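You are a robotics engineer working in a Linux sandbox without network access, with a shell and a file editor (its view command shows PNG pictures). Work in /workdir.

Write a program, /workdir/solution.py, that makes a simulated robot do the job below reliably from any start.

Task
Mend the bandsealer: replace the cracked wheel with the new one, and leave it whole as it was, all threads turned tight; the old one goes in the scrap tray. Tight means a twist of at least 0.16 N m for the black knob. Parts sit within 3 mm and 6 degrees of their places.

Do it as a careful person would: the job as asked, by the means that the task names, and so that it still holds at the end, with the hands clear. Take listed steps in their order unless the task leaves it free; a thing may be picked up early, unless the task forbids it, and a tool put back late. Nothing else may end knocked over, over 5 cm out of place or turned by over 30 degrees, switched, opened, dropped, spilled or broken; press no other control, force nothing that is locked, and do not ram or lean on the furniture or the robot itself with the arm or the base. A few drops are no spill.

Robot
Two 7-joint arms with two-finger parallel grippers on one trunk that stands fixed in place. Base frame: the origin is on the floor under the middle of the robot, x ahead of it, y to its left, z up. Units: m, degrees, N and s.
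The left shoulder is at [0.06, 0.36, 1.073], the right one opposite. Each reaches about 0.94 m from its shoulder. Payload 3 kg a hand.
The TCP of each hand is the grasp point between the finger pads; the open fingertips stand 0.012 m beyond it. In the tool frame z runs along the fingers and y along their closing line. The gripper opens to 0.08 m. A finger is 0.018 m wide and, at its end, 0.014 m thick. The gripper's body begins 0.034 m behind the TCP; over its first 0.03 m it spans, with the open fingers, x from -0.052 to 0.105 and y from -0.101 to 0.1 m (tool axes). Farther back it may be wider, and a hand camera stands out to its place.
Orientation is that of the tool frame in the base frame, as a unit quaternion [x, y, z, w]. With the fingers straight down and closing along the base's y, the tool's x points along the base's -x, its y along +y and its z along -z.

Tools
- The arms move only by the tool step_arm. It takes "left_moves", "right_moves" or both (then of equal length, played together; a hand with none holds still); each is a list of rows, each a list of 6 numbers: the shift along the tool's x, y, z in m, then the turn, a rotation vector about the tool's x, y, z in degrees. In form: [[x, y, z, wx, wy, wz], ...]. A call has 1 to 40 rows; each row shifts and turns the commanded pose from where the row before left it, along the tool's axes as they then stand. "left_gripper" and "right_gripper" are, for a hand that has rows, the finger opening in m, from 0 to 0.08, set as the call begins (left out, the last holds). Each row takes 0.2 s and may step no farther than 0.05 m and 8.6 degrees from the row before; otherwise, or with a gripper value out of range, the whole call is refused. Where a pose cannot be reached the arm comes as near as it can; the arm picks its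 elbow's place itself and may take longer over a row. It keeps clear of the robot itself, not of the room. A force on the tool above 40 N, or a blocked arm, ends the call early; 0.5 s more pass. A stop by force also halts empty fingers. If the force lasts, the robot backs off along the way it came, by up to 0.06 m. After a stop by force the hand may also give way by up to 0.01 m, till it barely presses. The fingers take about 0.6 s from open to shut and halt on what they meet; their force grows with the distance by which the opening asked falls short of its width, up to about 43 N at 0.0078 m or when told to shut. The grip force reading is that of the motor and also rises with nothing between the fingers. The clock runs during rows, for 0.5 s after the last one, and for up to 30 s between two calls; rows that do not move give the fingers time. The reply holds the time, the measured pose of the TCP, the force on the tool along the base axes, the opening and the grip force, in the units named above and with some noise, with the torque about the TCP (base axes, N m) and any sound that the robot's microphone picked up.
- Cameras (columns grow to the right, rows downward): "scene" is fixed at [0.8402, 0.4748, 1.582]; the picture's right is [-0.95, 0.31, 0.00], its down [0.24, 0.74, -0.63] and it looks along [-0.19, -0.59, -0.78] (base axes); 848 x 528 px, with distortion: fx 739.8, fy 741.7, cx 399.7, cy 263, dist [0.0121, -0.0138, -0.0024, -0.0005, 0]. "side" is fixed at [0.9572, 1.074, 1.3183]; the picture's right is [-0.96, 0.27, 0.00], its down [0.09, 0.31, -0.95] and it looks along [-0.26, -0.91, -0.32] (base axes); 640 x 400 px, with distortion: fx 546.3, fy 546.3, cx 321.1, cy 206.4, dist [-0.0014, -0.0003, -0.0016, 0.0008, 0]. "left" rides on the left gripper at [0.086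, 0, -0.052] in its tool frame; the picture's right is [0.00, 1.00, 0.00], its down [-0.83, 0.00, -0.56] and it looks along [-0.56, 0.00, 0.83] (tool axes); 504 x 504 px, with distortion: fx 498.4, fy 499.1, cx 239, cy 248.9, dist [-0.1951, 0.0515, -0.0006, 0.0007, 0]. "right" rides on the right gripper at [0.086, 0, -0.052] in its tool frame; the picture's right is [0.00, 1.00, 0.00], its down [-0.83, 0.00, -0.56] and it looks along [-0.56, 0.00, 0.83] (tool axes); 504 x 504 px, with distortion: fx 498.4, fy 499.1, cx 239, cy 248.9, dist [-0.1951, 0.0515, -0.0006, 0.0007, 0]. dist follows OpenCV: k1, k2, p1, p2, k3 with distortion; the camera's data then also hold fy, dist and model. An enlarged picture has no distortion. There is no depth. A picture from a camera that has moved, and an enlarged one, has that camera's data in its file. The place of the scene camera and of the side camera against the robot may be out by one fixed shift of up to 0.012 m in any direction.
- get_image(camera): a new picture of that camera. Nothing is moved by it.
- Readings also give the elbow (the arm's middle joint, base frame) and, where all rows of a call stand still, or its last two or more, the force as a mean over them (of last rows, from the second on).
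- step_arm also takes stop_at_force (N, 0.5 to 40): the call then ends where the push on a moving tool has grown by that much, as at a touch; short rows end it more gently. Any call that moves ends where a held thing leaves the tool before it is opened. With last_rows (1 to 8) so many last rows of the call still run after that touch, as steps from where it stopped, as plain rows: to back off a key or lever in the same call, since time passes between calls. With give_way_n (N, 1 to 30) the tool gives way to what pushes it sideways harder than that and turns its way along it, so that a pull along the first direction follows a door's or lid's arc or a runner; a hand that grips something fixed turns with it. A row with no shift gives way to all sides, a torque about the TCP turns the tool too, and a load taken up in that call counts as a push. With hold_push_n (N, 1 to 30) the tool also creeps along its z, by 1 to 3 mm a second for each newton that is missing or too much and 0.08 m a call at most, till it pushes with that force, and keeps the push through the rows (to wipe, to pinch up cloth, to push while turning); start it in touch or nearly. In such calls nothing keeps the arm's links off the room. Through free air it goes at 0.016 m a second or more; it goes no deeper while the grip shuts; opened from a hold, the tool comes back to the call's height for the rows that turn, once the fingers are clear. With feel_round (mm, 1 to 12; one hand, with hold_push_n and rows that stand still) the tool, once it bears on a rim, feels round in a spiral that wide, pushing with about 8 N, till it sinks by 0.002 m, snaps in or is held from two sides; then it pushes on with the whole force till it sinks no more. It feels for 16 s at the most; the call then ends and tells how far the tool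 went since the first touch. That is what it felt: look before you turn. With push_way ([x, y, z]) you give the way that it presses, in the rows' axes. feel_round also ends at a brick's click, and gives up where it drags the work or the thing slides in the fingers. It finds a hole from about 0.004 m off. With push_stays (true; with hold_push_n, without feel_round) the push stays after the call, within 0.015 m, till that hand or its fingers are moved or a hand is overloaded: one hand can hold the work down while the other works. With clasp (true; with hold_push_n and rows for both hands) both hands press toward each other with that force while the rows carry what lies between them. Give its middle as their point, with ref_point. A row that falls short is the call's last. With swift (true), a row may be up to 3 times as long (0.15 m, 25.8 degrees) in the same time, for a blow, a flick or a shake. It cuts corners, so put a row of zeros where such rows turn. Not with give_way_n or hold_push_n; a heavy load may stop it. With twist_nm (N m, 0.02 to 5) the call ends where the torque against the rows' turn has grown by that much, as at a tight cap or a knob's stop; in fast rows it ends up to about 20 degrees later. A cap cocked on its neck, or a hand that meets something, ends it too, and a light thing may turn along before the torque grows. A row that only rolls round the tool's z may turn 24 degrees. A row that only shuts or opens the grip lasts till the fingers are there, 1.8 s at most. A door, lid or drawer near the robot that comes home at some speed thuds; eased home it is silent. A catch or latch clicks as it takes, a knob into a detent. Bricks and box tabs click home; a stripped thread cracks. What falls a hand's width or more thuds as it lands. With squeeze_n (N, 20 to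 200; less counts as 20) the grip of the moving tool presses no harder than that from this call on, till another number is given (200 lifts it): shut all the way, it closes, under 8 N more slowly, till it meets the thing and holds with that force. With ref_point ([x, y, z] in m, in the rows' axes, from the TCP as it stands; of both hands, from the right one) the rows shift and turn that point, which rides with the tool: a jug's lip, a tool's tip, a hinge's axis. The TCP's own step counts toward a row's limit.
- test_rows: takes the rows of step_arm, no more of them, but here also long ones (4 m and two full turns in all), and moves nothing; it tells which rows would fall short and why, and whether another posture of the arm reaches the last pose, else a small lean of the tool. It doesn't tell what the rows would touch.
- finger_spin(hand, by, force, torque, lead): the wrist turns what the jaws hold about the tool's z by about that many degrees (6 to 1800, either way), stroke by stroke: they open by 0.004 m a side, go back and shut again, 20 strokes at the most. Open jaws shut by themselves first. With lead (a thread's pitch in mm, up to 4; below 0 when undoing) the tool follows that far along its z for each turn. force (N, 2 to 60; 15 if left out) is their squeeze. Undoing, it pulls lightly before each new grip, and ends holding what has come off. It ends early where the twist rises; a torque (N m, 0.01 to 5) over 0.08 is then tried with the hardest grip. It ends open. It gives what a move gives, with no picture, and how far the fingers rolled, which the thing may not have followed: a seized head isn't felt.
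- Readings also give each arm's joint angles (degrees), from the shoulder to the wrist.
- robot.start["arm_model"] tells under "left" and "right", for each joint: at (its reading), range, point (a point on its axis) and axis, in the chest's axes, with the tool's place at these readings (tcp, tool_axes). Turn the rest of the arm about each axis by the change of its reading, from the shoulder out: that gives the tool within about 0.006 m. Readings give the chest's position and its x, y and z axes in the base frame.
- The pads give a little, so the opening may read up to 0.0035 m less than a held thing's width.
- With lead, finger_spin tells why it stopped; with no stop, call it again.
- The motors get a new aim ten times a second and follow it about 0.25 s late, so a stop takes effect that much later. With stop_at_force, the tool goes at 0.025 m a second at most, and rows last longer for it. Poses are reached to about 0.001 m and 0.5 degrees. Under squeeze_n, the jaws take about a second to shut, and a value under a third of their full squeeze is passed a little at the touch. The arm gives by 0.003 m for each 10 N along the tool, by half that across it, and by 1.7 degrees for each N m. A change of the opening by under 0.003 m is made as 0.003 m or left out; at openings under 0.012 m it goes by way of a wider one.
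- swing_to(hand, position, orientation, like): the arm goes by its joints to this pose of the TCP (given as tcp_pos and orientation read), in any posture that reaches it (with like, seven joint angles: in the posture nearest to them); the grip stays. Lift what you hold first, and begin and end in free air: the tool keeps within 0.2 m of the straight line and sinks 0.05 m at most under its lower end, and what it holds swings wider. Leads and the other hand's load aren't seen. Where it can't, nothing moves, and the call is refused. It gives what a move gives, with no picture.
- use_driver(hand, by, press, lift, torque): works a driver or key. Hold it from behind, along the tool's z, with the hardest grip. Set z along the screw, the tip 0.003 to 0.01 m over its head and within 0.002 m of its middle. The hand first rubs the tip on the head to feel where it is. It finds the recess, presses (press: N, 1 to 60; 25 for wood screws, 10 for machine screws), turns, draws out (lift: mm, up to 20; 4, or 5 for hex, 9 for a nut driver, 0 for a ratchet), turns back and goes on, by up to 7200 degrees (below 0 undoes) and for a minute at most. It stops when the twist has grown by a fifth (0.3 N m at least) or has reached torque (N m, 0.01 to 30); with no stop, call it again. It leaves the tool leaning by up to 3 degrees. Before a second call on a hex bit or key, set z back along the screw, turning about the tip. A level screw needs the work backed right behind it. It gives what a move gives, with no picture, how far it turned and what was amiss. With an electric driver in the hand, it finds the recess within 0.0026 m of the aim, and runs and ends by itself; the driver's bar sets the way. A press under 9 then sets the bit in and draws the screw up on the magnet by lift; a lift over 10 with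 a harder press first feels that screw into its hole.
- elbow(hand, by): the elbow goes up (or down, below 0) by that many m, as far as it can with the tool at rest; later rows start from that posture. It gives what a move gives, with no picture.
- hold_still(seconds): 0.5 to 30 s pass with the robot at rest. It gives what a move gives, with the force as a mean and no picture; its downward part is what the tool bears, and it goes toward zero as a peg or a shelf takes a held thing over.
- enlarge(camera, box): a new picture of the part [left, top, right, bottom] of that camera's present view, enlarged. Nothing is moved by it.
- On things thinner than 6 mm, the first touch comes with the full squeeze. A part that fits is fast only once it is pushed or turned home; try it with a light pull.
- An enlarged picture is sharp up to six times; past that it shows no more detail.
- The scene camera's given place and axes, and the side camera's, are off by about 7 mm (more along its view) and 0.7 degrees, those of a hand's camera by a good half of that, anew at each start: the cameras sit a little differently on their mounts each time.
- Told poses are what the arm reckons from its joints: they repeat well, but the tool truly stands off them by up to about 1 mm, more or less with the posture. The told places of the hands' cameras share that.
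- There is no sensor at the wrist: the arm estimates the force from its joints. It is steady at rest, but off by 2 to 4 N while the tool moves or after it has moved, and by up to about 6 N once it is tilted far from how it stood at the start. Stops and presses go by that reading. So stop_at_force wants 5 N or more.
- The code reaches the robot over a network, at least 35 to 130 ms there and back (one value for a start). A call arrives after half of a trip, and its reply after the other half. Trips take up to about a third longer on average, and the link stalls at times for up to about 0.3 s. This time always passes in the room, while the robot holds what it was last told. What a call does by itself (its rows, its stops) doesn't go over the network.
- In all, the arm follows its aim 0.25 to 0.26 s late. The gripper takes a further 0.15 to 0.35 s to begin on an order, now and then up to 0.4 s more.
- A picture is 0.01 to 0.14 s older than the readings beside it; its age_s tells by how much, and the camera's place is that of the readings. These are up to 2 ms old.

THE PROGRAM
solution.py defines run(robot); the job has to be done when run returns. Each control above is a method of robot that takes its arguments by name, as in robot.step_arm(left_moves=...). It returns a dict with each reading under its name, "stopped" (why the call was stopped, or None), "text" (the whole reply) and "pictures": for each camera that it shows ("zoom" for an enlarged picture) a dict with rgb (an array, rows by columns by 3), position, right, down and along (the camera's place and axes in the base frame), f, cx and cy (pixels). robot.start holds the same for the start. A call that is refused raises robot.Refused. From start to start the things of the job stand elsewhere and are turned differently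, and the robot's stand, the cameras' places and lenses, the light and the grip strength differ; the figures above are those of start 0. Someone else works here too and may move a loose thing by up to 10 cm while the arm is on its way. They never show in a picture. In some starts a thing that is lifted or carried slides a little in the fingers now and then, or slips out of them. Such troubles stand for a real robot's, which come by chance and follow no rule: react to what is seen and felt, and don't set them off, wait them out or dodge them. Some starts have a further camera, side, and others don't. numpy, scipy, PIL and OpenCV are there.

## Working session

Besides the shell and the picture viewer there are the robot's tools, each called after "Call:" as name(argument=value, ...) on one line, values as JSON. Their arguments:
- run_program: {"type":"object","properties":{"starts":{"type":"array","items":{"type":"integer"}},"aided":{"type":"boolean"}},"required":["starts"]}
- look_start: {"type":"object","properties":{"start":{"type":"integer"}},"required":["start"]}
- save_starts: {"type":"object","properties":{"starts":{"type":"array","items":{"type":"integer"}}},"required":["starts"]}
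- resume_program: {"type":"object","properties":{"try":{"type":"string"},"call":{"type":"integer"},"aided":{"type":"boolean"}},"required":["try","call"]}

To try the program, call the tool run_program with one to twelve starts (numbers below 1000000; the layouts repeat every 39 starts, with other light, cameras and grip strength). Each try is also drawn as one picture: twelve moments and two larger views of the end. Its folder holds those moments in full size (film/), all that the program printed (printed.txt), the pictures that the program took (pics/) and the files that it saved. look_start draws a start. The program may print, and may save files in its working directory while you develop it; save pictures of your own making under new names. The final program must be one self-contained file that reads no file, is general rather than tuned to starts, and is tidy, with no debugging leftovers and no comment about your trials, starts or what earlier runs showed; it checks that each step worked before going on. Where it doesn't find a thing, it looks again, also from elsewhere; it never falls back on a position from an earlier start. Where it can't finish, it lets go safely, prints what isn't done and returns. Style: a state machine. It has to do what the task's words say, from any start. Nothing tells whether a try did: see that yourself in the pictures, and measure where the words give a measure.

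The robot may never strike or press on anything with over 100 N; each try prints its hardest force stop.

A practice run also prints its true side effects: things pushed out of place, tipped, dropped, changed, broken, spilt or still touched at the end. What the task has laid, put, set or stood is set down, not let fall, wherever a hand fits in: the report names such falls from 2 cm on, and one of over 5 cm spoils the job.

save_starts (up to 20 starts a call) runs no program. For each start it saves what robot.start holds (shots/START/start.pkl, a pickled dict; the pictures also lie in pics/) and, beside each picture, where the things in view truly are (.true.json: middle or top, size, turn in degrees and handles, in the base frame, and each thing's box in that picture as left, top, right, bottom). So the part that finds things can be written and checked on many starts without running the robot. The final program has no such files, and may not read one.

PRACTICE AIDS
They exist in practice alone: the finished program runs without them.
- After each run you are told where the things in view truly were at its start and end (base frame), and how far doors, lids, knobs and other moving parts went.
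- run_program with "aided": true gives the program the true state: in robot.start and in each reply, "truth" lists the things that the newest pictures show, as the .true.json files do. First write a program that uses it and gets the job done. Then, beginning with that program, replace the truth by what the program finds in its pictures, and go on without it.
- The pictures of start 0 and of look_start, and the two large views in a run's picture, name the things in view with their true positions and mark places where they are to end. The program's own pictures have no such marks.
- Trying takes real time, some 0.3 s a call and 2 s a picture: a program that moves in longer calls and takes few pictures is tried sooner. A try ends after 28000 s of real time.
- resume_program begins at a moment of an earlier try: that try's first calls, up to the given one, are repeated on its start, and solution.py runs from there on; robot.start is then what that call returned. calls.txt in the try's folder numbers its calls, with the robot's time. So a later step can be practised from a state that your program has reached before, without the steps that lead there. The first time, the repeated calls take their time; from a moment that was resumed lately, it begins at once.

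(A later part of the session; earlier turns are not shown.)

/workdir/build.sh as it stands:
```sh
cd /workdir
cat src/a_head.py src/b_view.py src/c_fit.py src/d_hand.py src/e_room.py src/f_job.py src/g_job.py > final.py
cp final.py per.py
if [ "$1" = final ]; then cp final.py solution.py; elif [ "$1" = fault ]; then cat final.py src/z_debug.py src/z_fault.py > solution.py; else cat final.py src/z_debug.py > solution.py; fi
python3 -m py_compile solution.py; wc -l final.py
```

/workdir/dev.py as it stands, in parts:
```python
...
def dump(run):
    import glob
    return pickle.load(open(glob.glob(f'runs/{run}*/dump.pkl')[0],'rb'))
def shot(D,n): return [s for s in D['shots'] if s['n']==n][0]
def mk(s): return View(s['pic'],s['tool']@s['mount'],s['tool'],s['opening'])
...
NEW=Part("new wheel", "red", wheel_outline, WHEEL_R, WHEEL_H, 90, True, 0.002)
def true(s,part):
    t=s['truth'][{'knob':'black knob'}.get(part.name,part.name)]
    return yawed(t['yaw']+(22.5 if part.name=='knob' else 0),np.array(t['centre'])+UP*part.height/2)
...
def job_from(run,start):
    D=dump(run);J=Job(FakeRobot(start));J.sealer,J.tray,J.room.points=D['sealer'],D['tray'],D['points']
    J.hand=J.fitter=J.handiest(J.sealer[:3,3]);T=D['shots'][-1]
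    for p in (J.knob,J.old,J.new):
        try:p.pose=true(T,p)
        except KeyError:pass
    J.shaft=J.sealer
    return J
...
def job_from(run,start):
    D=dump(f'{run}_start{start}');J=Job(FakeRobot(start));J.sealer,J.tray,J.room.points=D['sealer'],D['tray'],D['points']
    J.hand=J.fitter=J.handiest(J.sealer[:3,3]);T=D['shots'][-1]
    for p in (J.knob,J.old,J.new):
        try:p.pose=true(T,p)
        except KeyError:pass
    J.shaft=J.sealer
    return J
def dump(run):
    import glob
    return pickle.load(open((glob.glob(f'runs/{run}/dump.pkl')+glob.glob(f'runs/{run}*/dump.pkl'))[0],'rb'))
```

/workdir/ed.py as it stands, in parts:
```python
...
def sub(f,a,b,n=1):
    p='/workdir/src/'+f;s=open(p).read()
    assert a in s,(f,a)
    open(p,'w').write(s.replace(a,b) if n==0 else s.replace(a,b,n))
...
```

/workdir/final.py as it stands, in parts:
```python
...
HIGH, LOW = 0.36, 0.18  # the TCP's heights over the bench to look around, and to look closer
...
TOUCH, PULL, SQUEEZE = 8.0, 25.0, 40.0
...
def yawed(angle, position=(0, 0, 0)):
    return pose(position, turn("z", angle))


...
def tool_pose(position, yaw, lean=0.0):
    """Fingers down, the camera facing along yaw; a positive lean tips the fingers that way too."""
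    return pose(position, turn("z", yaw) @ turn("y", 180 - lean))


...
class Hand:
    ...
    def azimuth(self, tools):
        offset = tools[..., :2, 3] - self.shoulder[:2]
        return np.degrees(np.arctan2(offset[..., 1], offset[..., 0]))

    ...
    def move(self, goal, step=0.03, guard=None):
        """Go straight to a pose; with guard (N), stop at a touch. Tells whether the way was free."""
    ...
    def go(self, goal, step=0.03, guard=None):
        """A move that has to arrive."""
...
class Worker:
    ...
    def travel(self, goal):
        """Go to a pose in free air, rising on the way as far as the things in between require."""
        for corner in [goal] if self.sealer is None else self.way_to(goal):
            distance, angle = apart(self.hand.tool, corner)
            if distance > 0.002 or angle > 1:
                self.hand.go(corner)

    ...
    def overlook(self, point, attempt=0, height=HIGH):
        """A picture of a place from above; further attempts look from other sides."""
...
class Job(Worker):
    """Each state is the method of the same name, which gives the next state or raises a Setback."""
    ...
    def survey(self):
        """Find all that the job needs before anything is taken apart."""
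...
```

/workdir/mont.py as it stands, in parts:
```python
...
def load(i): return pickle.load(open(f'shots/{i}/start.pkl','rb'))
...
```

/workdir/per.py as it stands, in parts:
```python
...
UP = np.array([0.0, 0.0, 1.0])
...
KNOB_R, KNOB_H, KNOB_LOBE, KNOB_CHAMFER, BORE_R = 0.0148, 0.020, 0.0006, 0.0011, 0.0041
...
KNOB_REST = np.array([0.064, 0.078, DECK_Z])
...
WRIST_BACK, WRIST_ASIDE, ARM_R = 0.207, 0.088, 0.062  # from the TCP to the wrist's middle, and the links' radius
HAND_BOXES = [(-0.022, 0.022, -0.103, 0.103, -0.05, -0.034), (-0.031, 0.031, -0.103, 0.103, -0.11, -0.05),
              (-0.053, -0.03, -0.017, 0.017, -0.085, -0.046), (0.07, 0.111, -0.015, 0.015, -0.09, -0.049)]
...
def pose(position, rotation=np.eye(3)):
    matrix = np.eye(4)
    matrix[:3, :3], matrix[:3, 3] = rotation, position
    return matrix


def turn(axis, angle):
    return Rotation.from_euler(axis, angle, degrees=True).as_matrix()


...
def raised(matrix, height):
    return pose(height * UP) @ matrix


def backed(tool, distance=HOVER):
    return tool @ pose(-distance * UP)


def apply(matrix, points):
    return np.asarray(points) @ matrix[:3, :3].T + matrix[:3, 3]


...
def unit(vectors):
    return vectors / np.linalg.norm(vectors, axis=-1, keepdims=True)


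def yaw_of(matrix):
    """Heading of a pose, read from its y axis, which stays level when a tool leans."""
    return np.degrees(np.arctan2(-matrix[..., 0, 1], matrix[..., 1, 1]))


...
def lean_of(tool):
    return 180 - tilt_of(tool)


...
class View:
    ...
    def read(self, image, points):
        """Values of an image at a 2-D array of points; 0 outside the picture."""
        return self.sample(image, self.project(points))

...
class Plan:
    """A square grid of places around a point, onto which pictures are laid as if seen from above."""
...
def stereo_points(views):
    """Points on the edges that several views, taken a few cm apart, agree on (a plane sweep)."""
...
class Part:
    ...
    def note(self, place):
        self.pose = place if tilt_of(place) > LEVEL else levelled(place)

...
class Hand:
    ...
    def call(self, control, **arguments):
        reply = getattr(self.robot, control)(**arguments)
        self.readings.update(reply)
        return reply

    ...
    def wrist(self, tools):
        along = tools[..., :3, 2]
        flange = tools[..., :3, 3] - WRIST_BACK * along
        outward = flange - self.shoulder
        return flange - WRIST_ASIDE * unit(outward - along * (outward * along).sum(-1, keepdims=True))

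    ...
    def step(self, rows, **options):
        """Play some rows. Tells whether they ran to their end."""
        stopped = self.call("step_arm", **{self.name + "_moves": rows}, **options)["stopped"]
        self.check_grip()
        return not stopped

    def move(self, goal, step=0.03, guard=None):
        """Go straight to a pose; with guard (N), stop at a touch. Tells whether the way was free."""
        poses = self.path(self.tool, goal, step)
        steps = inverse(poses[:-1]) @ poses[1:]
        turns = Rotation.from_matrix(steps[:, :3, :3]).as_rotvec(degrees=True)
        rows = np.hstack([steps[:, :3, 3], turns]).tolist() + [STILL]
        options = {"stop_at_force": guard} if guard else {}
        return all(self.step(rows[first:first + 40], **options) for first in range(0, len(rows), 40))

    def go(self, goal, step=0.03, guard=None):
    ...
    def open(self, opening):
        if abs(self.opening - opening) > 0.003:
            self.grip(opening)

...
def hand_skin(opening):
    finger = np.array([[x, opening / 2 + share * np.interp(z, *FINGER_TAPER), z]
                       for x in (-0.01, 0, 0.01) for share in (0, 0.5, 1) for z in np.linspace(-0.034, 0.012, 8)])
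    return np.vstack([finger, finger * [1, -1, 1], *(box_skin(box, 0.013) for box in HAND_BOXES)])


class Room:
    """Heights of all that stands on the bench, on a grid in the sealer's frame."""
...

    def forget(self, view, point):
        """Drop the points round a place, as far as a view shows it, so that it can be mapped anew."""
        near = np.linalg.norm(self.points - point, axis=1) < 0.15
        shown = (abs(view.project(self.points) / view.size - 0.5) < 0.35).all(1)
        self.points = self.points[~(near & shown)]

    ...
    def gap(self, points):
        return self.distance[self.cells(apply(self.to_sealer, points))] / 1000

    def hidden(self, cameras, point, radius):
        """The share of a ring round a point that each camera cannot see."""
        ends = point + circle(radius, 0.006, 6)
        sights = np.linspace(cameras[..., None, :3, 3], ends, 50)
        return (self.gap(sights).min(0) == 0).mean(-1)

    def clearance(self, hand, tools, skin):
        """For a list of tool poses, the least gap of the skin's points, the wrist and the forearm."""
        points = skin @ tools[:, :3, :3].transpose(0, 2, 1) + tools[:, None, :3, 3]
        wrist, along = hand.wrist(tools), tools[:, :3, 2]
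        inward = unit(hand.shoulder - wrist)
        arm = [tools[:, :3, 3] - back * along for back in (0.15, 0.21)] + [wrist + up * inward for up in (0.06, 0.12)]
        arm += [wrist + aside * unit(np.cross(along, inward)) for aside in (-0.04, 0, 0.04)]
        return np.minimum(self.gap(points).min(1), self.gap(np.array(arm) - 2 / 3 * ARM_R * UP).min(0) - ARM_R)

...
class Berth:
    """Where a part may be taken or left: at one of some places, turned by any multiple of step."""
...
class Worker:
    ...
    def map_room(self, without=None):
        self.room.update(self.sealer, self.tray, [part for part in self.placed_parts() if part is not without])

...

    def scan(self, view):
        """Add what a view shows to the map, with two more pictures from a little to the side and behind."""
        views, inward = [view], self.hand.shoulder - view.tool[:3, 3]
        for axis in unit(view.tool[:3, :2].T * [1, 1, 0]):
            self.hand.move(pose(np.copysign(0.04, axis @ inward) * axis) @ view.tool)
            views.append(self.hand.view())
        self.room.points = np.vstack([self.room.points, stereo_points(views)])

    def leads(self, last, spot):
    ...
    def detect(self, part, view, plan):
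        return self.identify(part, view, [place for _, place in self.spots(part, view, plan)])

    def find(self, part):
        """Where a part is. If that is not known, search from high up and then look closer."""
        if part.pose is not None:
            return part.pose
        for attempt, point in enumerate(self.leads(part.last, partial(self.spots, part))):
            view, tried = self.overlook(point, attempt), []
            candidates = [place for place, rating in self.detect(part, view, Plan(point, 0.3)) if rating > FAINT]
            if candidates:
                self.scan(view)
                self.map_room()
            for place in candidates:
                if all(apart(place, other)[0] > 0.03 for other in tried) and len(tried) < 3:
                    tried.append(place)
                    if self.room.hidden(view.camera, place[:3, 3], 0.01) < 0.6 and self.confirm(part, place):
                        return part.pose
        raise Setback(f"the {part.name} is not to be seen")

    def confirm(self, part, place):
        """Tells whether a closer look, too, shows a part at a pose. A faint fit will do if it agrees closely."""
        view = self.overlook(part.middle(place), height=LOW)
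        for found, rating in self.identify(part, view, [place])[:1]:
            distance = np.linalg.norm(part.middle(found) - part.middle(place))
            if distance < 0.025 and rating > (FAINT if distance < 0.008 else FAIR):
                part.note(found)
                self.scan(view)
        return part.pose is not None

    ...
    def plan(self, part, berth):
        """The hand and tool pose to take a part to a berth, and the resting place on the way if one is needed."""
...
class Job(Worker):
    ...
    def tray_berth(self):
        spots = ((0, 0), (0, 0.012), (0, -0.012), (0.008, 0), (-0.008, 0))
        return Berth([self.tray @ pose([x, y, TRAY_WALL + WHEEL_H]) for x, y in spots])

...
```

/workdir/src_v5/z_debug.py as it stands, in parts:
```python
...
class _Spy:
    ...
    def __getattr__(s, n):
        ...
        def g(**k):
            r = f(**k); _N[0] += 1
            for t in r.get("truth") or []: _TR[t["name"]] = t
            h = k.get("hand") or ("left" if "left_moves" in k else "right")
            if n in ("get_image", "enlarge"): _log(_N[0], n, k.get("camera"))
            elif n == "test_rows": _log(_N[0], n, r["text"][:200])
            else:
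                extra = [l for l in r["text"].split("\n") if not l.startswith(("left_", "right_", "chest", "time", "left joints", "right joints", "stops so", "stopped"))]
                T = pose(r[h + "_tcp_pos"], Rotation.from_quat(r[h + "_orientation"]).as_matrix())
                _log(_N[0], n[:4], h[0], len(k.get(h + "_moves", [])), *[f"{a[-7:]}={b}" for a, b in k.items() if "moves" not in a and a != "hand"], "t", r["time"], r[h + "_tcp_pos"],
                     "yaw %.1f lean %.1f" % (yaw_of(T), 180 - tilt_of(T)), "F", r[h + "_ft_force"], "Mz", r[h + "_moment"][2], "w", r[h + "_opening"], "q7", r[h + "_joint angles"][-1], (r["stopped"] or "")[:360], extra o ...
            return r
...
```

View /workdir/runs/025_start236/film.png

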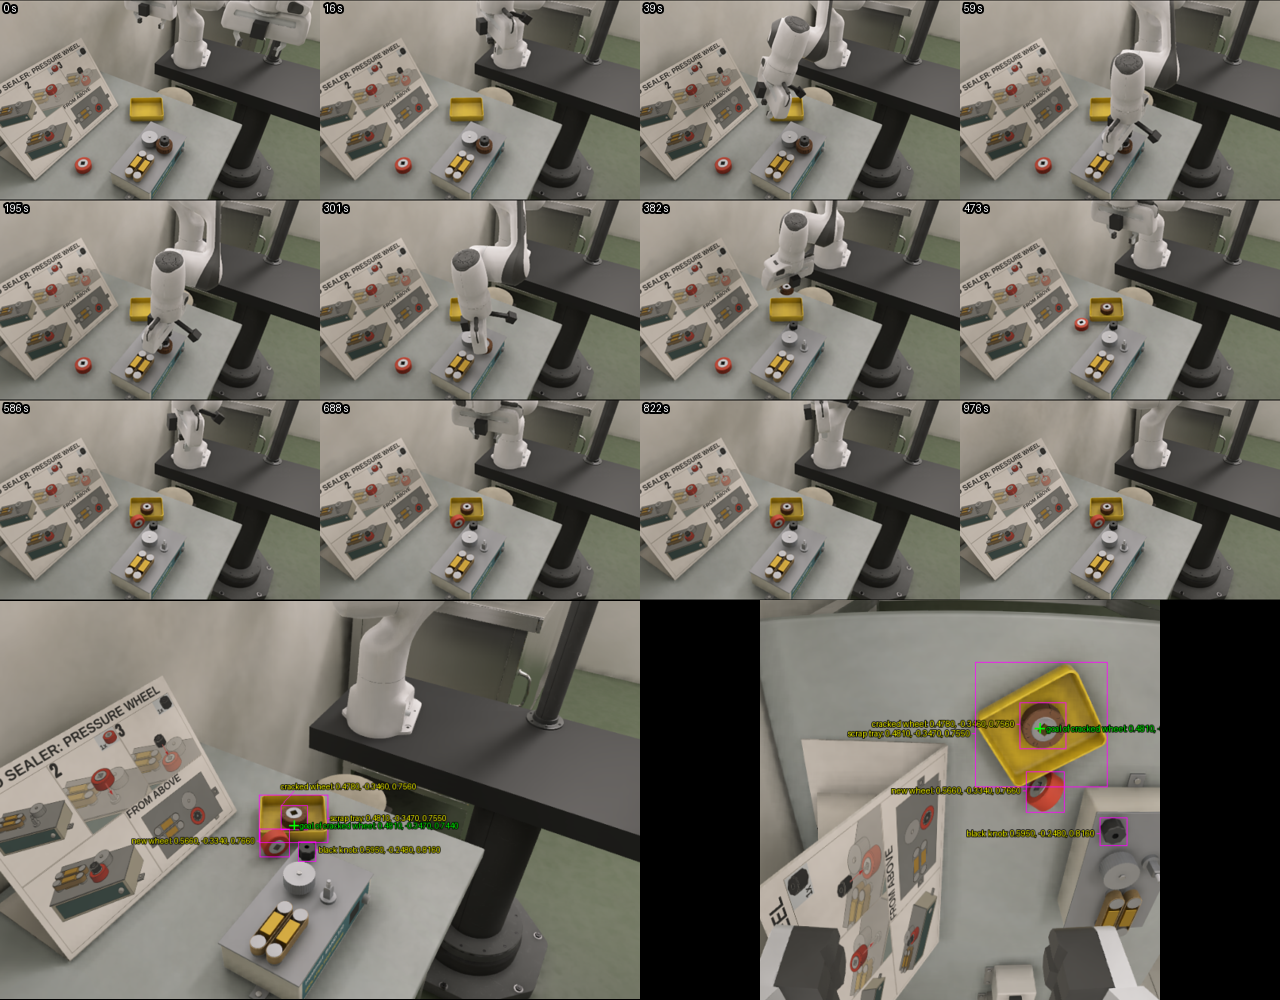

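```bash
cd /workdir && ls runs/025_start236 runs/025_start236/film; grep -nE "^(24[0-9]|250) " runs/025_start236/log.txt | cut -c1-330; grep -E "^ *24[4-7]" runs/025_start236/calls.txt | cut -c1-300; grep -l "leant\|blocked" runs/*/log.txt
```

```text
runs/025_start236:
calls.txt
dump.pkl
film
film.png
log.txt
pics
printed.txt
solution.py

runs/025_start236/film:
00_0s.png
01_16s.png
02_39s.png
03_59s.png
04_195s.png
05_301s.png
06_382s.png
07_473s.png
08_586s.png
09_688s.png
10_822s.png
11_976s.png
345:240 step r 3 t 652.9 [0.6763, -0.176, 1.1001] yaw -30.1 lean 0.1 F [2.0, -1.3, 0.9] Mz -0.05 w 0.05 q7 62.3  
346:241 get_image right
347:242 step r 3 t 654.1 [0.6905, -0.2296, 1.1013] yaw -30.1 lean 0.1 F [-0.2, -0.5, 1.1] Mz -0.11 w 0.05 q7 57.4  
348:243 get_image right
349:244 step r 13 t 661.2 [0.3907, -0.0447, 1.1] yaw -9.8 lean 19.9 F [1.6, -3.0, 0.8] Mz -0.3 w 0.05 q7 57.9  
350:245 get_image right
351:246 step r 26 t 666.8 [0.4725, -0.2421, 1.0998] yaw 158.5 lean 19.6 F [0.9, -2.3, 0.5] Mz -0.18 w 0.05 q7 -91.5 stopped in row 23 (right hand): the arm was blocked (forearm on something outside); the commanded pose is now the measured one ['the right forearm leant on something, up to 23 N']
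354:247 step r 1 gripper=0.054000000000000006 ueeze_n=40.0 t 668.1 [0.472, -0.2422, 1.1] yaw 158.5 lean 19.7 F [0.8, -1.4, 0.0] Mz -0.23 w 0.0539 q7 -91.7  ['the right forearm leant on something, up to 19 N']
355:248 step r 1 gripper=0.05 ueeze_n=40.0 t 669.6 [0.4722, -0.243, 1.1] yaw 158.1 lean 19.6 F [1.0, -1.1, -0.9] Mz -0.16 w 0.05 q7 -91.3  ['the right forearm leant on something, up to 30 N']
356:249 step r 30 t 676.3 [0.4205, -0.2446, 1.0988] yaw -59.9 lean 10.2 F [0.7, -1.5, 0.4] Mz -0.16 w 0.05 q7 94.2  ['the right forearm leant on something, up to 13 N']
357:250 get_image right
244 661.2 s step_arm
245 661.2 s get_image
246 666.8 s step_arm
247 668.1 s step_arm
runs/016_start26/log.txt
runs/016_start7/log.txt
runs/019_start18/log.txt
runs/019_start28/log.txt
runs/025_start236/log.txt
```

```bash
cd /workdir && grep -H "leant\|blocked" runs/016_start26/log.txt runs/016_start7/log.txt runs/019_start18/log.txt runs/019_start28/log.txt | cut -c1-330; python3 - <<'E'
import pickle,numpy as np
s=pickle.load(open('/workdir/shots/2/start.pkl','rb'))
m=s['arm_model']['right']
for k,v in m.items(): print(k,np.round(v,3).tolist())
E
```

```text
runs/016_start26/log.txt:86 step l 3 t 332.2 [0.8825, 0.2304, 0.8019] yaw -145.7 lean 50.1 F [-2.1, -2.1, 2.0] Mz 0.16 w 0.0676 q7 -82.2  ['the left forearm leant on something, up to 11 N']
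runs/016_start26/log.txt:88 step l 2 t 333.6 [0.8881, 0.2298, 0.8051] yaw -145.8 lean 50.4 F [-3.2, -1.4, -0.5] Mz 0.21 w 0.0676 q7 -82.9 stopped in row 2 (left hand): the arm was blocked; the commanded pose is now the measured one ['the left forearm leant on something, up to 45 N']
runs/016_start26/log.txt:89 step l 1 gripper=0.0716 ueeze_n=40.0 t 334.6 [0.8878, 0.2297, 0.8054] yaw -145.9 lean 50.5 F [-3.2, -1.7, 0.1] Mz 0.27 w 0.0714 q7 -82.7  ['the left forearm leant on something, up to 18 N']
runs/016_start26/log.txt:90 step l 10 t_force=25.0 t 337.2 [0.8874, 0.2303, 0.8422] yaw -145.9 lean 50.4 F [-1.1, -1.6, 0.8] Mz 0.16 w 0.0714 q7 -84.8  ['the left forearm leant on something, up to 13 N']
runs/016_start26/log.txt:94 step l 2 t 345.8 [0.8801, 0.2298, 0.8006] yaw -145.3 lean 50.1 F [-1.7, -2.8, 0.5] Mz 0.4 w 0.0676 q7 -81.7 stopped in row 2 (left hand): the arm was blocked; the commanded pose is now the measured one ['the left forearm leant on something, up to 20 N']
runs/016_start26/log.txt:98 step l 3 t 356.7 [0.8789, 0.2295, 0.7995] yaw -145.2 lean 49.9 F [-0.8, -1.3, 0.8] Mz 0.28 w 0.0676 q7 -81.1  ['the left forearm leant on something, up to 4 N']
runs/016_start26/log.txt:100 step l 2 t 358.0 [0.8804, 0.2297, 0.8007] yaw -145.2 lean 49.9 F [-1.3, -1.8, 0.1] Mz 0.34 w 0.0676 q7 -81.5 stopped in row 2 (left hand): the arm was blocked; the commanded pose is now the measured one ['the left forearm leant on something, up to 37 N']
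runs/016_start26/log.txt:106 step l 2 t 370.8 [0.8888, 0.2296, 0.8054] yaw -145.2 lean 50.6 F [-2.5, -1.2, 0.4] Mz 0.16 w 0.0676 q7 -81.7 stopped in row 2 (left hand): the force on the tool passed its limit at 40 N (the readings are from after the stop); the commanded pose is now the measured one ['the left forearm leant on some
runs/016_start26/log.txt:107 step l 1 gripper=0.0716 ueeze_n=40.0 t 372.0 [0.8885, 0.2307, 0.8044] yaw -145.1 lean 50.2 F [-3.2, -1.5, 2.5] Mz 0.29 w 0.0714 q7 -82.1  ['the left forearm leant on something, up to 10 N', 'hardest press of base, trunk or arm so far: 64 N']
runs/016_start26/log.txt:108 step l 10 t_force=25.0 t 374.6 [0.8887, 0.2305, 0.8417] yaw -145.3 lean 50.1 F [-2.1, -2.4, 0.6] Mz 0.27 w 0.0714 q7 -84.6  ['the left forearm leant on something, up to 7 N', 'hardest press of base, trunk or arm so far: 64 N']
runs/016_start26/log.txt:112 step l 2 t 384.1 [0.8888, 0.2293, 0.8054] yaw -145.4 lean 50.8 F [-1.8, -1.1, 1.3] Mz 0.19 w 0.0676 q7 -81.7 stopped in row 2 (left hand): the force on the tool passed its limit at 40 N (the readings are from after the stop); the commanded pose is now the measured one ['the left forearm leant on some
runs/016_start26/log.txt:113 step l 1 gripper=0.0716 ueeze_n=40.0 t 385.1 [0.889, 0.2297, 0.8055] yaw -145.4 lean 50.8 F [-2.3, -2.3, 1.2] Mz 0.17 w 0.0714 q7 -82.0  ['the left forearm leant on something, up to 14 N', 'hardest press of base, trunk or arm so far: 64 N']
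runs/016_start26/log.txt:114 step l 10 t_force=25.0 t 387.7 [0.8876, 0.2306, 0.8424] yaw -145.4 lean 50.6 F [-2.3, -2.1, 0.2] Mz 0.17 w 0.0714 q7 -83.9  ['the left forearm leant on something, up to 14 N', 'hardest press of base, trunk or arm so far: 64 N']
runs/016_start7/log.txt:92 step l 8 t_force=8.0 t 344.0 [0.9022, 0.1914, 0.7636] yaw -172.2 lean 30.0 F [0.2, 1.5, -0.3] Mz -0.06 w 0.0674 q7 -139.6  ['the left forearm leant on something, up to 7 N']
runs/016_start7/log.txt:94 step l 1 gripper=0.0 ueeze_n=40.0 t 346.4 [0.9021, 0.1912, 0.7638] yaw -172.1 lean 29.9 F [1.5, 1.9, -1.8] Mz -0.04 w 0.0518 q7 -139.6  ['the left forearm leant on something, up to 8 N']
runs/016_start7/log.txt:95 step l 4 t_force=25.0 t 347.8 [0.9017, 0.1916, 0.7747] yaw -172.2 lean 30.0 F [1.6, 1.3, -1.2] Mz 0.01 w 0.0518 q7 -139.4  ['the left forearm leant on something, up to 8 N']
runs/019_start18/log.txt:100 step l 7 t 387.2 [0.7993, 0.2957, 0.8372] yaw 174.9 lean 50.0 F [-0.7, -1.0, -0.1] Mz 0.11 w 0.0512 q7 -174.3 stopped in row 7 (left hand): the arm was blocked; the commanded pose is now the measured one ['the left forearm leant on something, up to 27 N']
runs/019_start18/log.txt:101 step l 1 gripper=0.0562 t 388.4 [0.7991, 0.2957, 0.8372] yaw 174.9 lean 49.9 F [-0.1, -1.3, -0.5] Mz 0.08 w 0.0561 q7 -174.3  ['the left forearm leant on something, up to 8 N']
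runs/019_start28/log.txt:91 step r 3 t 394.7 [0.6028, 0.0289, 0.8588] yaw 120.3 lean 60.2 F [2.0, 0.3, -0.6] Mz 0.29 w 0.045 q7 -135.2  ['the right wrist leant on something, up to 6 N']
at [-7.02, -22.13, 0.04, 138.68, 0.04, 63.4, -6.98]
range [[-164.0, 164.0], [-99.0, 99.0], [-164.0, 164.0], [6.0, 174.0], [-164.0, 164.0], [-33.0, 179.0], [-209.0, 119.0]]
point [[0.06, -0.36, 0.0], [0.06, -0.36, 0.0], [-0.058, -0.346, 0.293], [0.018, -0.355, 0.324], [0.395, -0.401, 0.226], [0.395, -0.401, 0.226], [0.483, -0.412, 0.119]]
axis [[0.0, 0.0, 1.0], [0.122, 0.992, 0.0], [-0.374, 0.046, 0.926], [0.122, 0.993, -0.0], [0.888, -0.109, -0.447], [0.122, 0.992, 0.0], [0.001, 0.0, -1.0]]Traceback (most recent call last):
  File "<stdin>", line 4, in <module>
    return _wrapfunc(a, 'round', decimals=decimals, out=out)
    return _wrapit(obj, method, *args, **kwds)
    result = getattr(arr, method)(*args, **kwds)
numpy._core._exceptions._UFuncOutputCastingError: Cannot cast ufunc 'multiply' output from dtype('float64') to dtype('bool') with casting rule 'same_kind'
```

View /workdir/start0/pics/000_side.png

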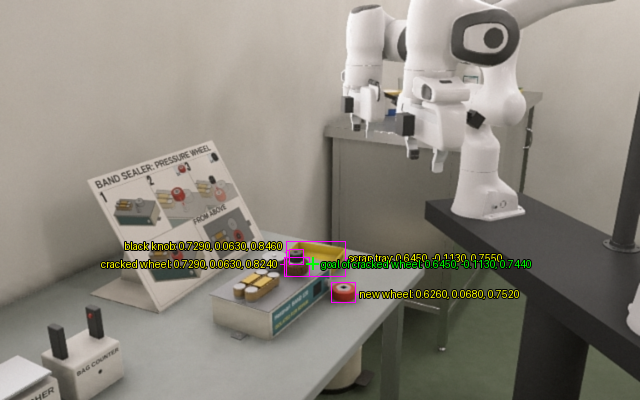

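```bash
cd /workdir && cat > t39.py <<'E'
import re,glob,numpy as np,sys
wrap=lambda a:(a+180)%360-180
R=[]
for f in sorted(glob.glob('runs/02[2-9]*/log.txt')):
    st=''
    for l in open(f):
        if l.startswith('=='): st=l.split()[1]
        m=re.match(r'(\d+) step (\w) (\d+) .*?\[([-\d.]+), ([-\d.]+), ([-\d.]+)\] yaw ([-\d.]+) lean ([-\d.]+).* q7 ([-\d.]+)',l)
        if m:
            n,h,rows,x,y,z,yaw,lean,q=m.groups();x,y,z,yaw,lean,q=map(float,(x,y,z,yaw,lean,q))
            az=np.degrees(np.arctan2(y-(0.36 if h=='l' else -0.36),x-0.06))
            R.append((wrap(q-(az-yaw)),f[5:-8],n,h,rows,st,x,y,z,yaw,lean,q,round(wrap(az-yaw))))
R=[r for r in R if r[10]<25]
d=np.array([r[0] for r in R]);print(len(R),np.percentile(d,[0,.1,1,10,50,90,99,99.9,100]).round())
R.sort(key=lambda r:-r[0])
seen=set()
for r in R:
    if r[1] not in seen and r[3]=='r' and len(seen)<14: seen.add(r[1]);print(round(r[0]),*r[1:])
nom=np.array([r[-1] for r in R]);d=np.array([r[0] for r in R]);nom=np.where(nom>135,nom-360,nom)
for a in range(-220,130,30):
    m=(nom>=a)&(nom<a+30)
    if m.any(): print(a,m.sum(),np.percentile(d[m],[0,10,50,90,100]).round())
E
python3 t39.py
```

```text
5590 [-180. -179. -175. -101.    0.  107.  173.  180.  180.]
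56 025_start233 98 r 3 scrap_old 0.3774 -0.353 0.9193 -160.1 19.6 -142.4 161
51 025_start236 246 r 26 fit_new 0.4725 -0.2421 1.0998 158.5 19.6 -91.5 -143
44 023_start214 101 r 11 fit_new 0.6023 -0.3838 0.9188 -40.1 19.6 81.9 38
43 024_start224 66 r 1 park_knob 0.4451 -0.3512 0.8234 159.4 0.2 -115.0 -158
40 025_start232 26 r 3 survey 0.6423 -0.2128 0.9199 -39.8 20.2 93.5 54
33 023_start216 24 r 9 survey 0.7046 -0.261 0.9196 -40.3 19.9 81.8 49
26 025_start230 58 r 1 unscrew 0.5586 -0.1717 0.8672 -140.0 0.3 -173.0 161
24 024_start222 61 r 1 unscrew 0.66 -0.2708 0.8674 -140.7 0.3 -186.7 149
23 024_start215 122 r 8 fit_new 0.6219 -0.0293 0.7623 120.5 4.9 -67.0 -90
23 024_start229 120 r 9 fit_new 0.6191 -0.0307 0.7616 120.4 5.0 -67.3 -90
21 023_start215 253 r 1 unscrew 0.7208 -0.19 0.8676 -129.9 0.1 -194.2 144
19 023_start213 2 r 16 survey 0.359 -0.4602 1.1528 -0.0 0.0 0.8 -19
19 025_start237 53 r 1 unscrew 0.5096 -0.3212 0.8659 90.2 0.2 -66.7 -85
18 023_start210 2 r 16 survey 0.3603 -0.4608 1.1532 -0.0 0.0 -0.6 -19
-220 103 [ 2. 24. 44. 65. 82.]
-190 75 [-21. -19.  -9.  27.  53.]
-160 190 [-114. -103.  -36.   21.   51.]
-130 110 [-166. -124.   10.   30.   35.]
-100 212 [-175.    7.  132.  159.  178.]
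-70 741 [-47.   8.  97. 122. 147.]
-40 705 [-44.  -0.  39.  79. 101.]
-10 1092 [-71. -32.  -3.  13.  35.]
20 1024 [-105.  -79.  -49.  -31.   44.]
50 776 [-144. -123.  -45.    8.   40.]
80 463 [-180. -176.   -1.  174.  180.]
110 91 [  0.   1. 108. 137. 172.]
```

```bash
cd /workdir && cp per.py per_old.py && python3 - <<'E'
from ed import *
sub('e_room.py','''        arm += [wrist + aside * unit(np.cross(along, inward)) for aside in (-0.04, 0, 0.04)]
        return np.minimum(self.gap(points).min(1), self.gap(np.array(arm) - 2 / 3 * ARM_R * UP).min(0) - ARM_R)''',
'''        arm += [wrist + left * unit(np.cross(along, inward)) for left in WRIST_BULGE]
        balls = [self.gap(np.array(arm) - ARM_R * np.sin(dip) * UP) - ARM_R * np.cos(dip)
                 for dip in np.radians([0, 30, 60, 90])]
        return np.minimum(self.gap(points).min(1), np.min(balls, (0, 1)))''')
sub('a_head.py','''HAND_BOXES = [''','''WRIST_BULGE = (-0.015, 0.025, 0.065)  # the wrist is like balls of that radius, this far to the left of its middle
HAND_BOXES = [''')
sub('f_job.py','''    def scan(self, view):
        """Add what a view shows to the map, with two more pictures from a little to the side and behind."""''','''    def scan(self, view, loose=()):
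        """Map what a view shows, with two more pictures from close by. Loose parts at these points are left out."""''')
sub('f_job.py','''        self.room.points = np.vstack([self.room.points, stereo_points(views)])
''','''        self.room.add(stereo_points(views), loose)
''')
sub('f_job.py','''                self.scan(view)
                self.map_room()''','''                self.scan(view, [part.middle(place) for place in candidates])
                self.map_room()''')
sub('f_job.py','''                part.note(found)
                self.scan(view)''','''                part.note(found)
                self.scan(view, [part.middle(found)])''')
sub('e_room.py','''    def forget(self, view, point):''','''    def add(self, points, loose):
        self.points = np.vstack([self.points, points])
        for middle in loose:
            self.points = self.points[np.linalg.norm(self.points - middle, axis=1) > 0.045]

    def forget(self, view, point):''')
sub('d_hand.py','''        options = {"stop_at_force": guard} if guard else {}
        return all(self.step(rows[first:first + 40], **options) for first in range(0, len(rows), 40))
''','''        options, count = ({"stop_at_force": guard}, 40) if guard else ({}, 9)
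        for first in range(0, len(rows), count):
            if first and not guard:
                self.raise_elbow()
            if not self.step(rows[first:first + count], **options):
                return False
        return True

    def raise_elbow(self):
        """Long turns swing the elbow aside, where it could meet a wall; bring it back up."""
        heading = unit((self.wrist(self.tool) - self.shoulder) * [1, 1, 0])
        if abs(np.cross(heading, self.readings[self.name + "_elbow"] - self.shoulder)[2]) > 0.1:
            self.call("elbow", hand=self.name, by=0.1)
''')
sub('z_debug.py','''"q7", r[h + "_joint angles"][-1],''','''"q7", r[h + "_joint angles"][-1], "E", r[h + "_elbow"],''')
E
sh build.sh; cat t32.py | head -30; ls runs | sed 's/_.*//' | uniq -c | tail -8
```

```text
1539 final.py
from dev import *
import sys,re
for a in sys.argv[1:]:
    r,st=a.split('_');J=job_from(r,int(st));D=dump(f'{r}_start{st}')
    S=[s for s in D['shots'] if s['state']=='SURVEY'];G=[];i=0
    while i+2<len(S):
        if S[i+1]['n']==S[i]['n']+2 and S[i+2]['n']==S[i]['n']+4 and apart(S[i]['tool'],S[i+1]['tool'])[1]<2 and .03<apart(S[i]['tool'],S[i+1]['tool'])[0]<.05: G.append([mk(s) for s in S[i:i+3]]);i+=3
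        else:i+=1
    g=true([s for s in S if 'new wheel' in s['truth']][-1],NEW)
    near=min(G,key=lambda vs:apart(vs[0].camera,g)[0]+ (abs(vs[0].project(g[:3,3])-250).max()>60))
    F,rt=NEW.measure(near[0],g);F=levelled(F)
    P=[stereo_points(vs) for vs in G];old=np.vstack(P)
    J.room.points=np.zeros((0,3))
    for vs,p in zip(G,P):
        if vs is near: J.room.forget(vs[0],F[:3,3])
        J.room.points=np.vstack([J.room.points,p])
    new=J.room.points
    J.knob.pose=J.sealer@pose(KNOB_REST+KNOB_H*UP);J.old.pose=J.tray_berth().places[0];o=a
    for pts in (old,new):
        J.room.points=pts;J.new.pose=F
        try:
            h,tool,rest=J.plan(J.new,Berth([J.sealer],90,lean=22));gs=[]
            for q in (old,new):
                J.room.points=q;J.map_room(without=J.new);gs.append(round(1000*J.room.clearance(h,np.array([backed(tool,b) for b in (0,.015,.035,.06)]),hand_skin(.067)).min()))
            o+=' | %s y%.0f l%.0f off%.0f %s %s'%(h.name[0],yaw_of(tool),lean_of(tool),1000*np.linalg.norm((tool-F)[:2,3]),gs,'rest' if rest else '')
        except Setback as e: o+=' | none'
    print(o,flush=True)
     12 018
     12 019
     12 020
      6 021
     12 022
     12 023
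     12 024
     12 025
```

```bash
cd /workdir && export OMP_NUM_THREADS=1 && cat > t40.py <<'E'
from dev import *
import sys,glob,per_old
rng=np.random.default_rng(1)
newc=Room.clearance;oldc=per_old.Room.clearance
runs=sorted(glob.glob('runs/02[345]_*'))[int(sys.argv[1])::2]
for d in runs:
    r,st=d[5:].split('_start');D=dump(f'{r}_start{st}');J=job_from(r,int(st))
    S=[s for s in D['shots'] if 'new wheel' in s['truth']]
    g=true(S[0],NEW)
    far=min(np.linalg.norm(g[:2,3]-h.shoulder[:2]) for h in J.hands)
    if far<0.7: continue
    J.knob.pose=J.sealer@pose(KNOB_REST+KNOB_H*UP);J.old.pose=J.tray_berth().places[0];o=f'{r}_{st} {far:.2f}'
    J.overlook=lambda *a,**k:None;J.room.forget=lambda *a:None
    for k in range(5):
        F=pose(np.r_[turn('z',90*k+30)[:2,0]*0.06*(k>0),0])@g
        J.new.pose=None;J.map_room()
        if J.room.gap(apply(raised(F,0.003),NEW.rims)).min()<0.002: o+=' | x';continue
        o+=' |'
        for c in (oldc,newc):
            Room.clearance=c;J.new.pose=F
            try:
                h,tool,rest=J.plan(J.new,Berth([J.sealer],90,lean=22));J.map_room(without=J.new)
                gp=round(1000*J.room.clearance(h,np.array([backed(tool,b) for b in (0,.015,.035,.06)]),hand_skin(.067)).min())
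                o+=' %s%.0f/%.0f:%d%s'%(h.name[0],yaw_of(tool),lean_of(tool),gp,'R' if rest else '')
            except Setback as e: o+=' NONE'
    print(o,flush=True)
E
(timeout 560 python3 t40.py 0 > o0 2>&1 &) ; timeout 560 python3 t40.py 1 > o1 2>&1; sleep 5; cat o0 o1
```

```text
023_205 0.89 | l178/40:22R l178/40:30R | l8/20:24 l8/20:24 | l8/20:20 l8/20:20 | x | x
023_210 0.74 | l14/0:18 l14/0:18 | l-136/5:18 l-136/5:18 | l-56/20:20 l-56/20:20 | l-56/10:18 l-56/10:18 | l-146/20:24 l-146/20:24
023_212 0.76 | l-48/5:10 l-48/5:10 | l-128/10:10 l-128/10:10 | x | l-58/20:11 l-58/20:11 | l-28/20:24 l-28/20:24
023_216 0.77 | r45/5:19 r45/5:19 | r135/5:30 r135/5:30 | r45/20:10 r45/20:10 | r35/5:3 r45/10:23 | x
023_218 0.84 | l-4/20:24 l-4/20:24 | l-164/20:24 l-164/20:24 | l-164/20:24 l-164/20:24 | l-4/30:15R l-4/30:15R | x
024_215 0.80 | l13/20:24R l13/20:24R | l-7/10:24R l-7/10:24R | r-27/20:10 r-27/20:10 | l-47/20:4R l-47/20:4R | l-137/35:7R l-137/35:7R
024_221 0.87 | x | x | l-15/20:15 l-15/20:15 | NONE NONE | x
024_223 0.77 | l-52/10:24 l-52/10:24 | l-132/5:18 l-132/5:18 | l-12/5:12 l-12/5:12 | l-62/20:16 l-62/20:16 | l-142/10:18 l-142/10:18
024_225 0.86 | l-33/25:22R l-33/25:22R | l-153/20:21 l-153/20:21 | l-63/20:16 l-63/20:16 | NONE NONE | NONE NONE
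024_227 0.75 | l151/5:12 l151/5:12 | x | l-79/20:12 l-79/20:12 | l-9/20:16 l-9/20:16 | l151/5:14 l151/5:14
024_244 0.89 | l178/40:22R l178/40:30R | l8/20:24 l8/20:24 | l8/20:20 l8/20:20 | x | NONE NONE
025_231 0.74 | l-129/5:12 l-129/5:12 | l-129/10:22 l-129/10:22 | x | l-49/5:20 l-49/5:20 | l-9/10:24 l-9/10:24
025_233 0.73 | r-14/0:17 r-14/0:17 | r166/10:27 r166/10:27 | r-14/0:19 r-14/0:19 | r-4/20:10 r-4/20:10 | r156/20:6 r156/20:6
025_239 0.75 | l-174/10:8 l-174/10:8 | x | x | l-54/0:16 l-54/0:16 | l-24/5:22 l-24/5:22
023_211 0.73 | l-169/5:19 l-169/5:19 | l-109/5:30 l-109/5:30 | x | l-169/0:12 l-169/0:12 | l-19/10:18 l-19/10:18
023_213 0.72 | l-126/10:16 l-126/10:16 | l-126/5:18 l-126/5:18 | x | l-46/10:21 l-46/10:21 | l-6/10:20 l-6/10:20
023_215 0.80 | l13/20:24R l13/20:24R | l23/10:18R l23/10:18R | r-27/20:10 r-27/20:10 | l-47/25:6R l-47/25:6R | l-137/35:2R l-137/35:2R
023_217 0.78 | l-17/10:18 l-17/10:18 | l-17/5:30 l-17/5:30 | l-137/0:18 l-137/0:18 | l-17/20:21 l-17/20:21 | l-17/20:14 l-17/20:14
023_219 0.77 | l151/0:18 l151/0:18 | x | l141/5:20 l141/5:20 | l151/20:8 l151/20:8 | l161/10:20 l161/10:20
024_220 0.77 | l-62/5:14 l-62/5:14 | x | l-62/10:6 l-62/10:6 | l148/20:20 l148/20:20 | l178/20:22 l178/20:22
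024_222 0.80 | r164/5:6R r164/5:6R | x | x | r-6/20:16 r-6/20:16 | r-166/20:8 r-166/20:8
024_226 0.79 | r131/5:10R r131/5:10R | x | x | r91/20:13R r91/20:13R | NONE NONE
024_229 0.75 | l-8/20:20R l-8/20:20R | l-8/0:22R l-8/0:22R | r42/20:24 r42/20:24 | l22/20:20R l22/20:20R | x
024_260 0.87 | x | x | l-15/20:15 l-15/20:15 | NONE NONE | x
025_230 0.79 | r76/5:25 r76/5:27 | r-14/5:29 r-14/5:29 | r76/10:17 r76/10:17 | r156/10:2R r6/10:10R | x
025_232 0.74 | r175/5:26 r175/5:26 | r45/20:15 r45/20:15 | x | r175/10:19 r175/10:19 | r-5/5:22 r-5/5:22
025_236 0.75 | r61/5:18 r61/5:18 | r121/5:19 r121/5:19 | r61/20:18 r61/20:18 | r-79/10:17R r-79/10:17R | r141/20:23 r141/20:23
025_238 0.74 | l-50/5:18 l-50/5:18 | l-50/0:30 l-50/0:30 | l-140/5:30 l-140/5:30 | l-150/20:24 l-150/20:24 | l-150/20:24 l-150/20:24
025_240 0.74 | l145/0:11 l145/0:11 | x | l-45/20:10 l-45/20:10 | l-35/0:14 l-35/0:14 | l-65/5:14 l-65/5:14
```

```bash
cd /workdir && export OMP_NUM_THREADS=1 && python3 - <<'E'
from dev import *
J=job_from('025',230)
h,tool,rest=J.plan(J.new,Berth([J.sealer],90,lean=22));J.map_room(without=J.new)
print(h.name,yaw_of(tool),lean_of(tool),J.room.clearance(h,np.array([backed(tool,b) for b in (0,.015,.035,.06)]),hand_skin(.067))*1000,rest is not None)
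J=job_from('025',236);D=dump('025_start236');s=shot(D,195);v=mk(s)
F=J.detect(J.new,v,Plan(J.new.pose[:3,3],.3))[0][0];J.new.pose=None;J.map_room()
print(J.room.hidden(v.camera,F[:3,3],.01))
J.room.add(np.zeros((0,3)),[J.new.middle(F)]);J.map_room();print(J.room.hidden(v.camera,F[:3,3],.01))
J.new.pose=F
h,tool,rest=J.plan(J.new,Berth([J.sealer],90,lean=22));J.map_room(without=J.new)
print(h.name,yaw_of(tool),lean_of(tool),J.room.clearance(h,np.array([backed(tool,b) for b in (0,.015,.035,.06)]),hand_skin(.067))*1000,rest is not None)
E
sed -i 's/^_SEED, _TOPPLE = .*/_SEED, _TOPPLE = 7, True/; s/^_P = .*/_P = {"knob": 0.04, "cracked wheel": 0.15, "new wheel": 0.5}/' src/z_fault.py && sh build.sh fault
```

```text
right -13.999999999999991 20.0 [4. 2. 4. 7.] False
1.0
0.0
1539 final.pyTraceback (most recent call last):
  File "<stdin>", line 10, in <module>
  File "/workdir/per.py", line 1179, in plan
    self.room.forget(self.overlook(part.pose[:3, 3]), part.pose[:3, 3])
                     ~~~~~~~~~~~~~^^^^^^^^^^^^^^^^^^
  File "/workdir/per.py", line 998, in overlook
    hand.open(0.05)
    ~~~~~~~~~^^^^^^
  File "/workdir/per.py", line 771, in open
    self.grip(opening)
    ~~~~~~~~~^^^^^^^^^
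  File "/workdir/per.py", line 767, in grip
    self.call("step_arm", **{self.name + "_moves": [STILL], self.name + "_gripper": opening}, squeeze_n=SQUEEZE)
    ~~~~~~~~~^^^^^^^^^^^^^^^^^^^^^^^^^^^^^^^^^^^^^^^^^^^^^^^^^^^^^^^^^^^^^^^^^^^^^^^^^^^^^^^^^^^^^^^^^^^^^^^^^^^
  File "/workdir/per.py", line 672, in call
    reply = getattr(self.robot, control)(**arguments)
            ~~~~~~~^^^^^^^^^^^^^^^^^^^^^
AttributeError: 'FakeRobot' object has no attribute 'step_arm'
```

```bash
cd /workdir && sh build.sh && cat > src/x_drag.py <<'E'

def run(robot):
    job = Job(_Spy(robot)); _J.append(job)
    job.survey(); part = job.new
    def tr():
        job.overlook(part.pose[:3, 3], height=LOW); t = _TR["new wheel"]; print("  true", t["centre"], t["tilt"], t["yaw"])
        part.pose = yawed(t["yaw"], np.array(t["centre"]) + 0.012 * UP)
    hand = job.hand
    for lean, push, sign, back in ((0, 5, 1, 0), (0, 10, -1, 0), (35, 6, 1, 0), (35, 6, -1, 0.012)):
        tr()
        top = part.pose[:3, 3]
        az = float(hand.azimuth(part.pose)); d = turn("z", az)[:, 0]
        job.map_room(without=part)
        tool = backed(tool_pose(top - back * d, az, lean), 0.012)
        hand.open(0.0)
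        job.travel(raised(tool, 0.03))
        print("touch", hand.move(raised(tool, -0.01), 0.002, TOUCH), (hand.tool[:3, 3] - tool[:3, 3]).round(4))
        way = hand.tool[:3, :3].T
        rows = [[*(way @ (-sign * d * 0.004)), 0, 0, 0]] * 10
        t0 = hand.tool
        print(lean, push, sign, hand.step(rows, hold_push_n=push, push_way=(way @ -UP).tolist()), (hand.tool[:3, 3] - t0[:3, 3]).round(4))
        hand.go(raised(hand.tool, 0.03))
    tr()
    pickle.dump(dict(shots=_SH), open("dump.pkl", "wb"))
E
cat final.py src/z_debug.py src/x_drag.py > solution.py
```

```text
1539 final.py
```

Call:
run_program(starts=[232,238], aided=true)

```text
start 232: the program crashed; ended at 106 s after 69 calls; force stops 2, the hardest at 40 N; side effects: none; picture: runs/026_start232/film.png
truly, at the start (base frame, m): new wheel middle [0.798, -0.354, 0.752], turned -125.0 degrees; black knob middle [0.56, -0.321, 0.846], turned 180.0 degrees; cracked wheel middle [0.56, -0.321, 0.824], turned 180.0 degrees; band scrap top [0.4, -0.459, 0.744], turned -159.0 degrees; band sealer leaflet middle [0.534, -0.658, 0.873], turned -178.0 degrees; scrap tray middle [0.4, -0.459, 0.755], turned -159.0 degrees
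truly, at the end (base frame, m): new wheel middle [0.8, -0.354, 0.752], turned -125.0 degrees; black knob middle [0.56, -0.321, 0.846], turned 180.0 degrees; cracked wheel middle [0.56, -0.321, 0.824], turned 180.0 degrees; band scrap top [0.4, -0.459, 0.744], turned -159.0 degrees; band sealer leaflet middle [0.534, -0.658, 0.873], turned -178.0 degrees; scrap tray middle [0.4, -0.459, 0.755], turned -159.0 degrees
  true [0.798, -0.354, 0.752] 0 -125.0
touch False [0.0006 0.0004 0.0035]
0 5 1 True [-0.0393 -0.0004 -0.0015]
  true [0.798, -0.354, 0.752] 0 -125.0
touch False [-0.0005  0.0002  0.0031]
0 10 -1 False [ 0.0198  0.0002 -0.0028]
  true [0.8, -0.354, 0.752] 0 -125.0
Traceback (most recent call last):
  File "solution.py", line 1625, in run
    job.travel(raised(tool, 0.03))
    ~~~~~~~~~~^^^^^^^^^^^^^^^^^^^^
  File "solution.py", line 968, in travel
    self.hand.go(corner)
    ~~~~~~~~~~~~^^^^^^^^
  File "solution.py", line 755, in go
    raise Setback(f"the {self.name} hand stopped {distance * 1000:.0f} mm short")
<run_path>.Setback: the right hand stopped 39 mm short

start 238: the program ran to its end; ended at 147 s after 87 calls; force stops 1, the hardest at 40 N; side effects: none; picture: runs/026_start238/film.png
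truly, at the start (base frame, m): new wheel middle [0.798, 0.31, 0.752], turned 10.0 degrees; black knob middle [0.623, 0.099, 0.846], turned -135.0 degrees; cracked wheel middle [0.623, 0.099, 0.824], turned -135.0 degrees; band scrap top [0.578, -0.162, 0.744], turned -154.0 degrees; scrap tray middle [0.578, -0.162, 0.755], turned -154.0 degrees
truly, at the end (base frame, m): new wheel middle [0.834, 0.308, 0.752], turned 18.0 degrees; black knob middle [0.623, 0.099, 0.846], turned -135.0 degrees; cracked wheel middle [0.623, 0.099, 0.824], turned -135.0 degrees; band scrap top [0.578, -0.162, 0.744], turned -154.0 degrees; band sealer leaflet middle [0.973, -0.078, 0.873], turned -125.0 degrees; scrap tray middle [0.578, -0.162, 0.755], turned -154.0 degrees
  true [0.798, 0.31, 0.752] 0 10.0
touch False [-0.0001 -0.0005  0.0002]
0 5 1 True [-0.0402  0.0029 -0.0013]
  true [0.798, 0.31, 0.752] 0 10.0
touch False [0.0001 0.0001 0.0004]
0 10 -1 False [ 0.0042 -0.0008 -0.0002]
  true [0.799, 0.31, 0.752] 0 10.0
touch False [-0.      0.0002  0.0055]
35 6 1 True [-0.0371  0.004   0.0039]
  true [0.805, 0.311, 0.752] 0 19.0
touch False [ 0.0001 -0.0006  0.0046]
35 6 -1 True [ 0.0403 -0.0023  0.0008]
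  true [0.834, 0.308, 0.752] 0 18.0
```

```bash
cd /workdir && cat > t41.py <<'E'
import glob,re,collections
n=0;C=collections.Counter()
for f in sorted(glob.glob('runs/0[12]*/log.txt')):
    if f[5:8]<'012' or f[5:8]=='026': continue
    L=open(f).read().split('\n');n+=1
    for i,l in enumerate(L):
        m=re.match(r'!! setback the (.*) slipped',l)
        if m and not any('INJECT' in x for x in L[max(0,i-3):i]):
            tt=None
            for x in L[i:]:
                k=re.match(r'   measure '+m[1]+r' share ([\d.]+).*truetilt (\S+)',x)
                if k and float(k[1])>.3: tt=k[2];break
            st=[x for x in L[:i] if x.startswith('==')][-1].split()[1]
            print(f[5:-8],m[1],st,tt,'OK' if any(x.startswith('== check') for x in L) else 'FAIL');C[m[1],tt]+=1
print(n,C)
E
python3 t41.py
```

```text
016_start10 knob start_knob 0 OK
016_start38 knob recover None FAIL
016_start42 knob start_knob 90 FAIL
017_start20 new wheel fit_new 0 OK
017_start38 new wheel fit_new 0 OK
018_start12 new wheel fit_new 0 OK
018_start6 new wheel fit_new 0 OK
018_start7 cracked wheel scrap_old 180 OK
018_start7 new wheel fit_new 0 OK
019_start15 cracked wheel pull_old 0 OK
019_start15 cracked wheel scrap_old 29 OK
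019_start16 cracked wheel pull_old 0 OK
019_start18 knob start_knob 5 OK
020_start17 new wheel fit_new 0 OK
020_start36 new wheel fit_new 0 OK
021_start10 new wheel fit_new 0 OK
021_start65 new wheel fit_new 180 OK
022_start143 new wheel fit_new 0 OK
022_start202 cracked wheel pull_old 0 OK
022_start202 cracked wheel scrap_old 175 OK
022_start202 new wheel fit_new 0 OK
022_start209 cracked wheel pull_old 0 FAIL
023_start205 new wheel fit_new 0 OK
023_start212 cracked wheel pull_old 0 OK
024_start225 new wheel fit_new 0 OK
025_start236 new wheel fit_new 0 FAIL
025_start236 new wheel fit_new 90 FAIL
126 Counter({('new wheel', '0'): 13, ('cracked wheel', '0'): 5, ('knob', '0'): 1, ('knob', None): 1, ('knob', '90'): 1, ('cracked wheel', '180'): 1, ('cracked wheel', '29'): 1, ('knob', '5'): 1, ('new wheel', '180'): 1, ('cracked wheel', '175'): 1, ('new wheel', '90'): 1})
```

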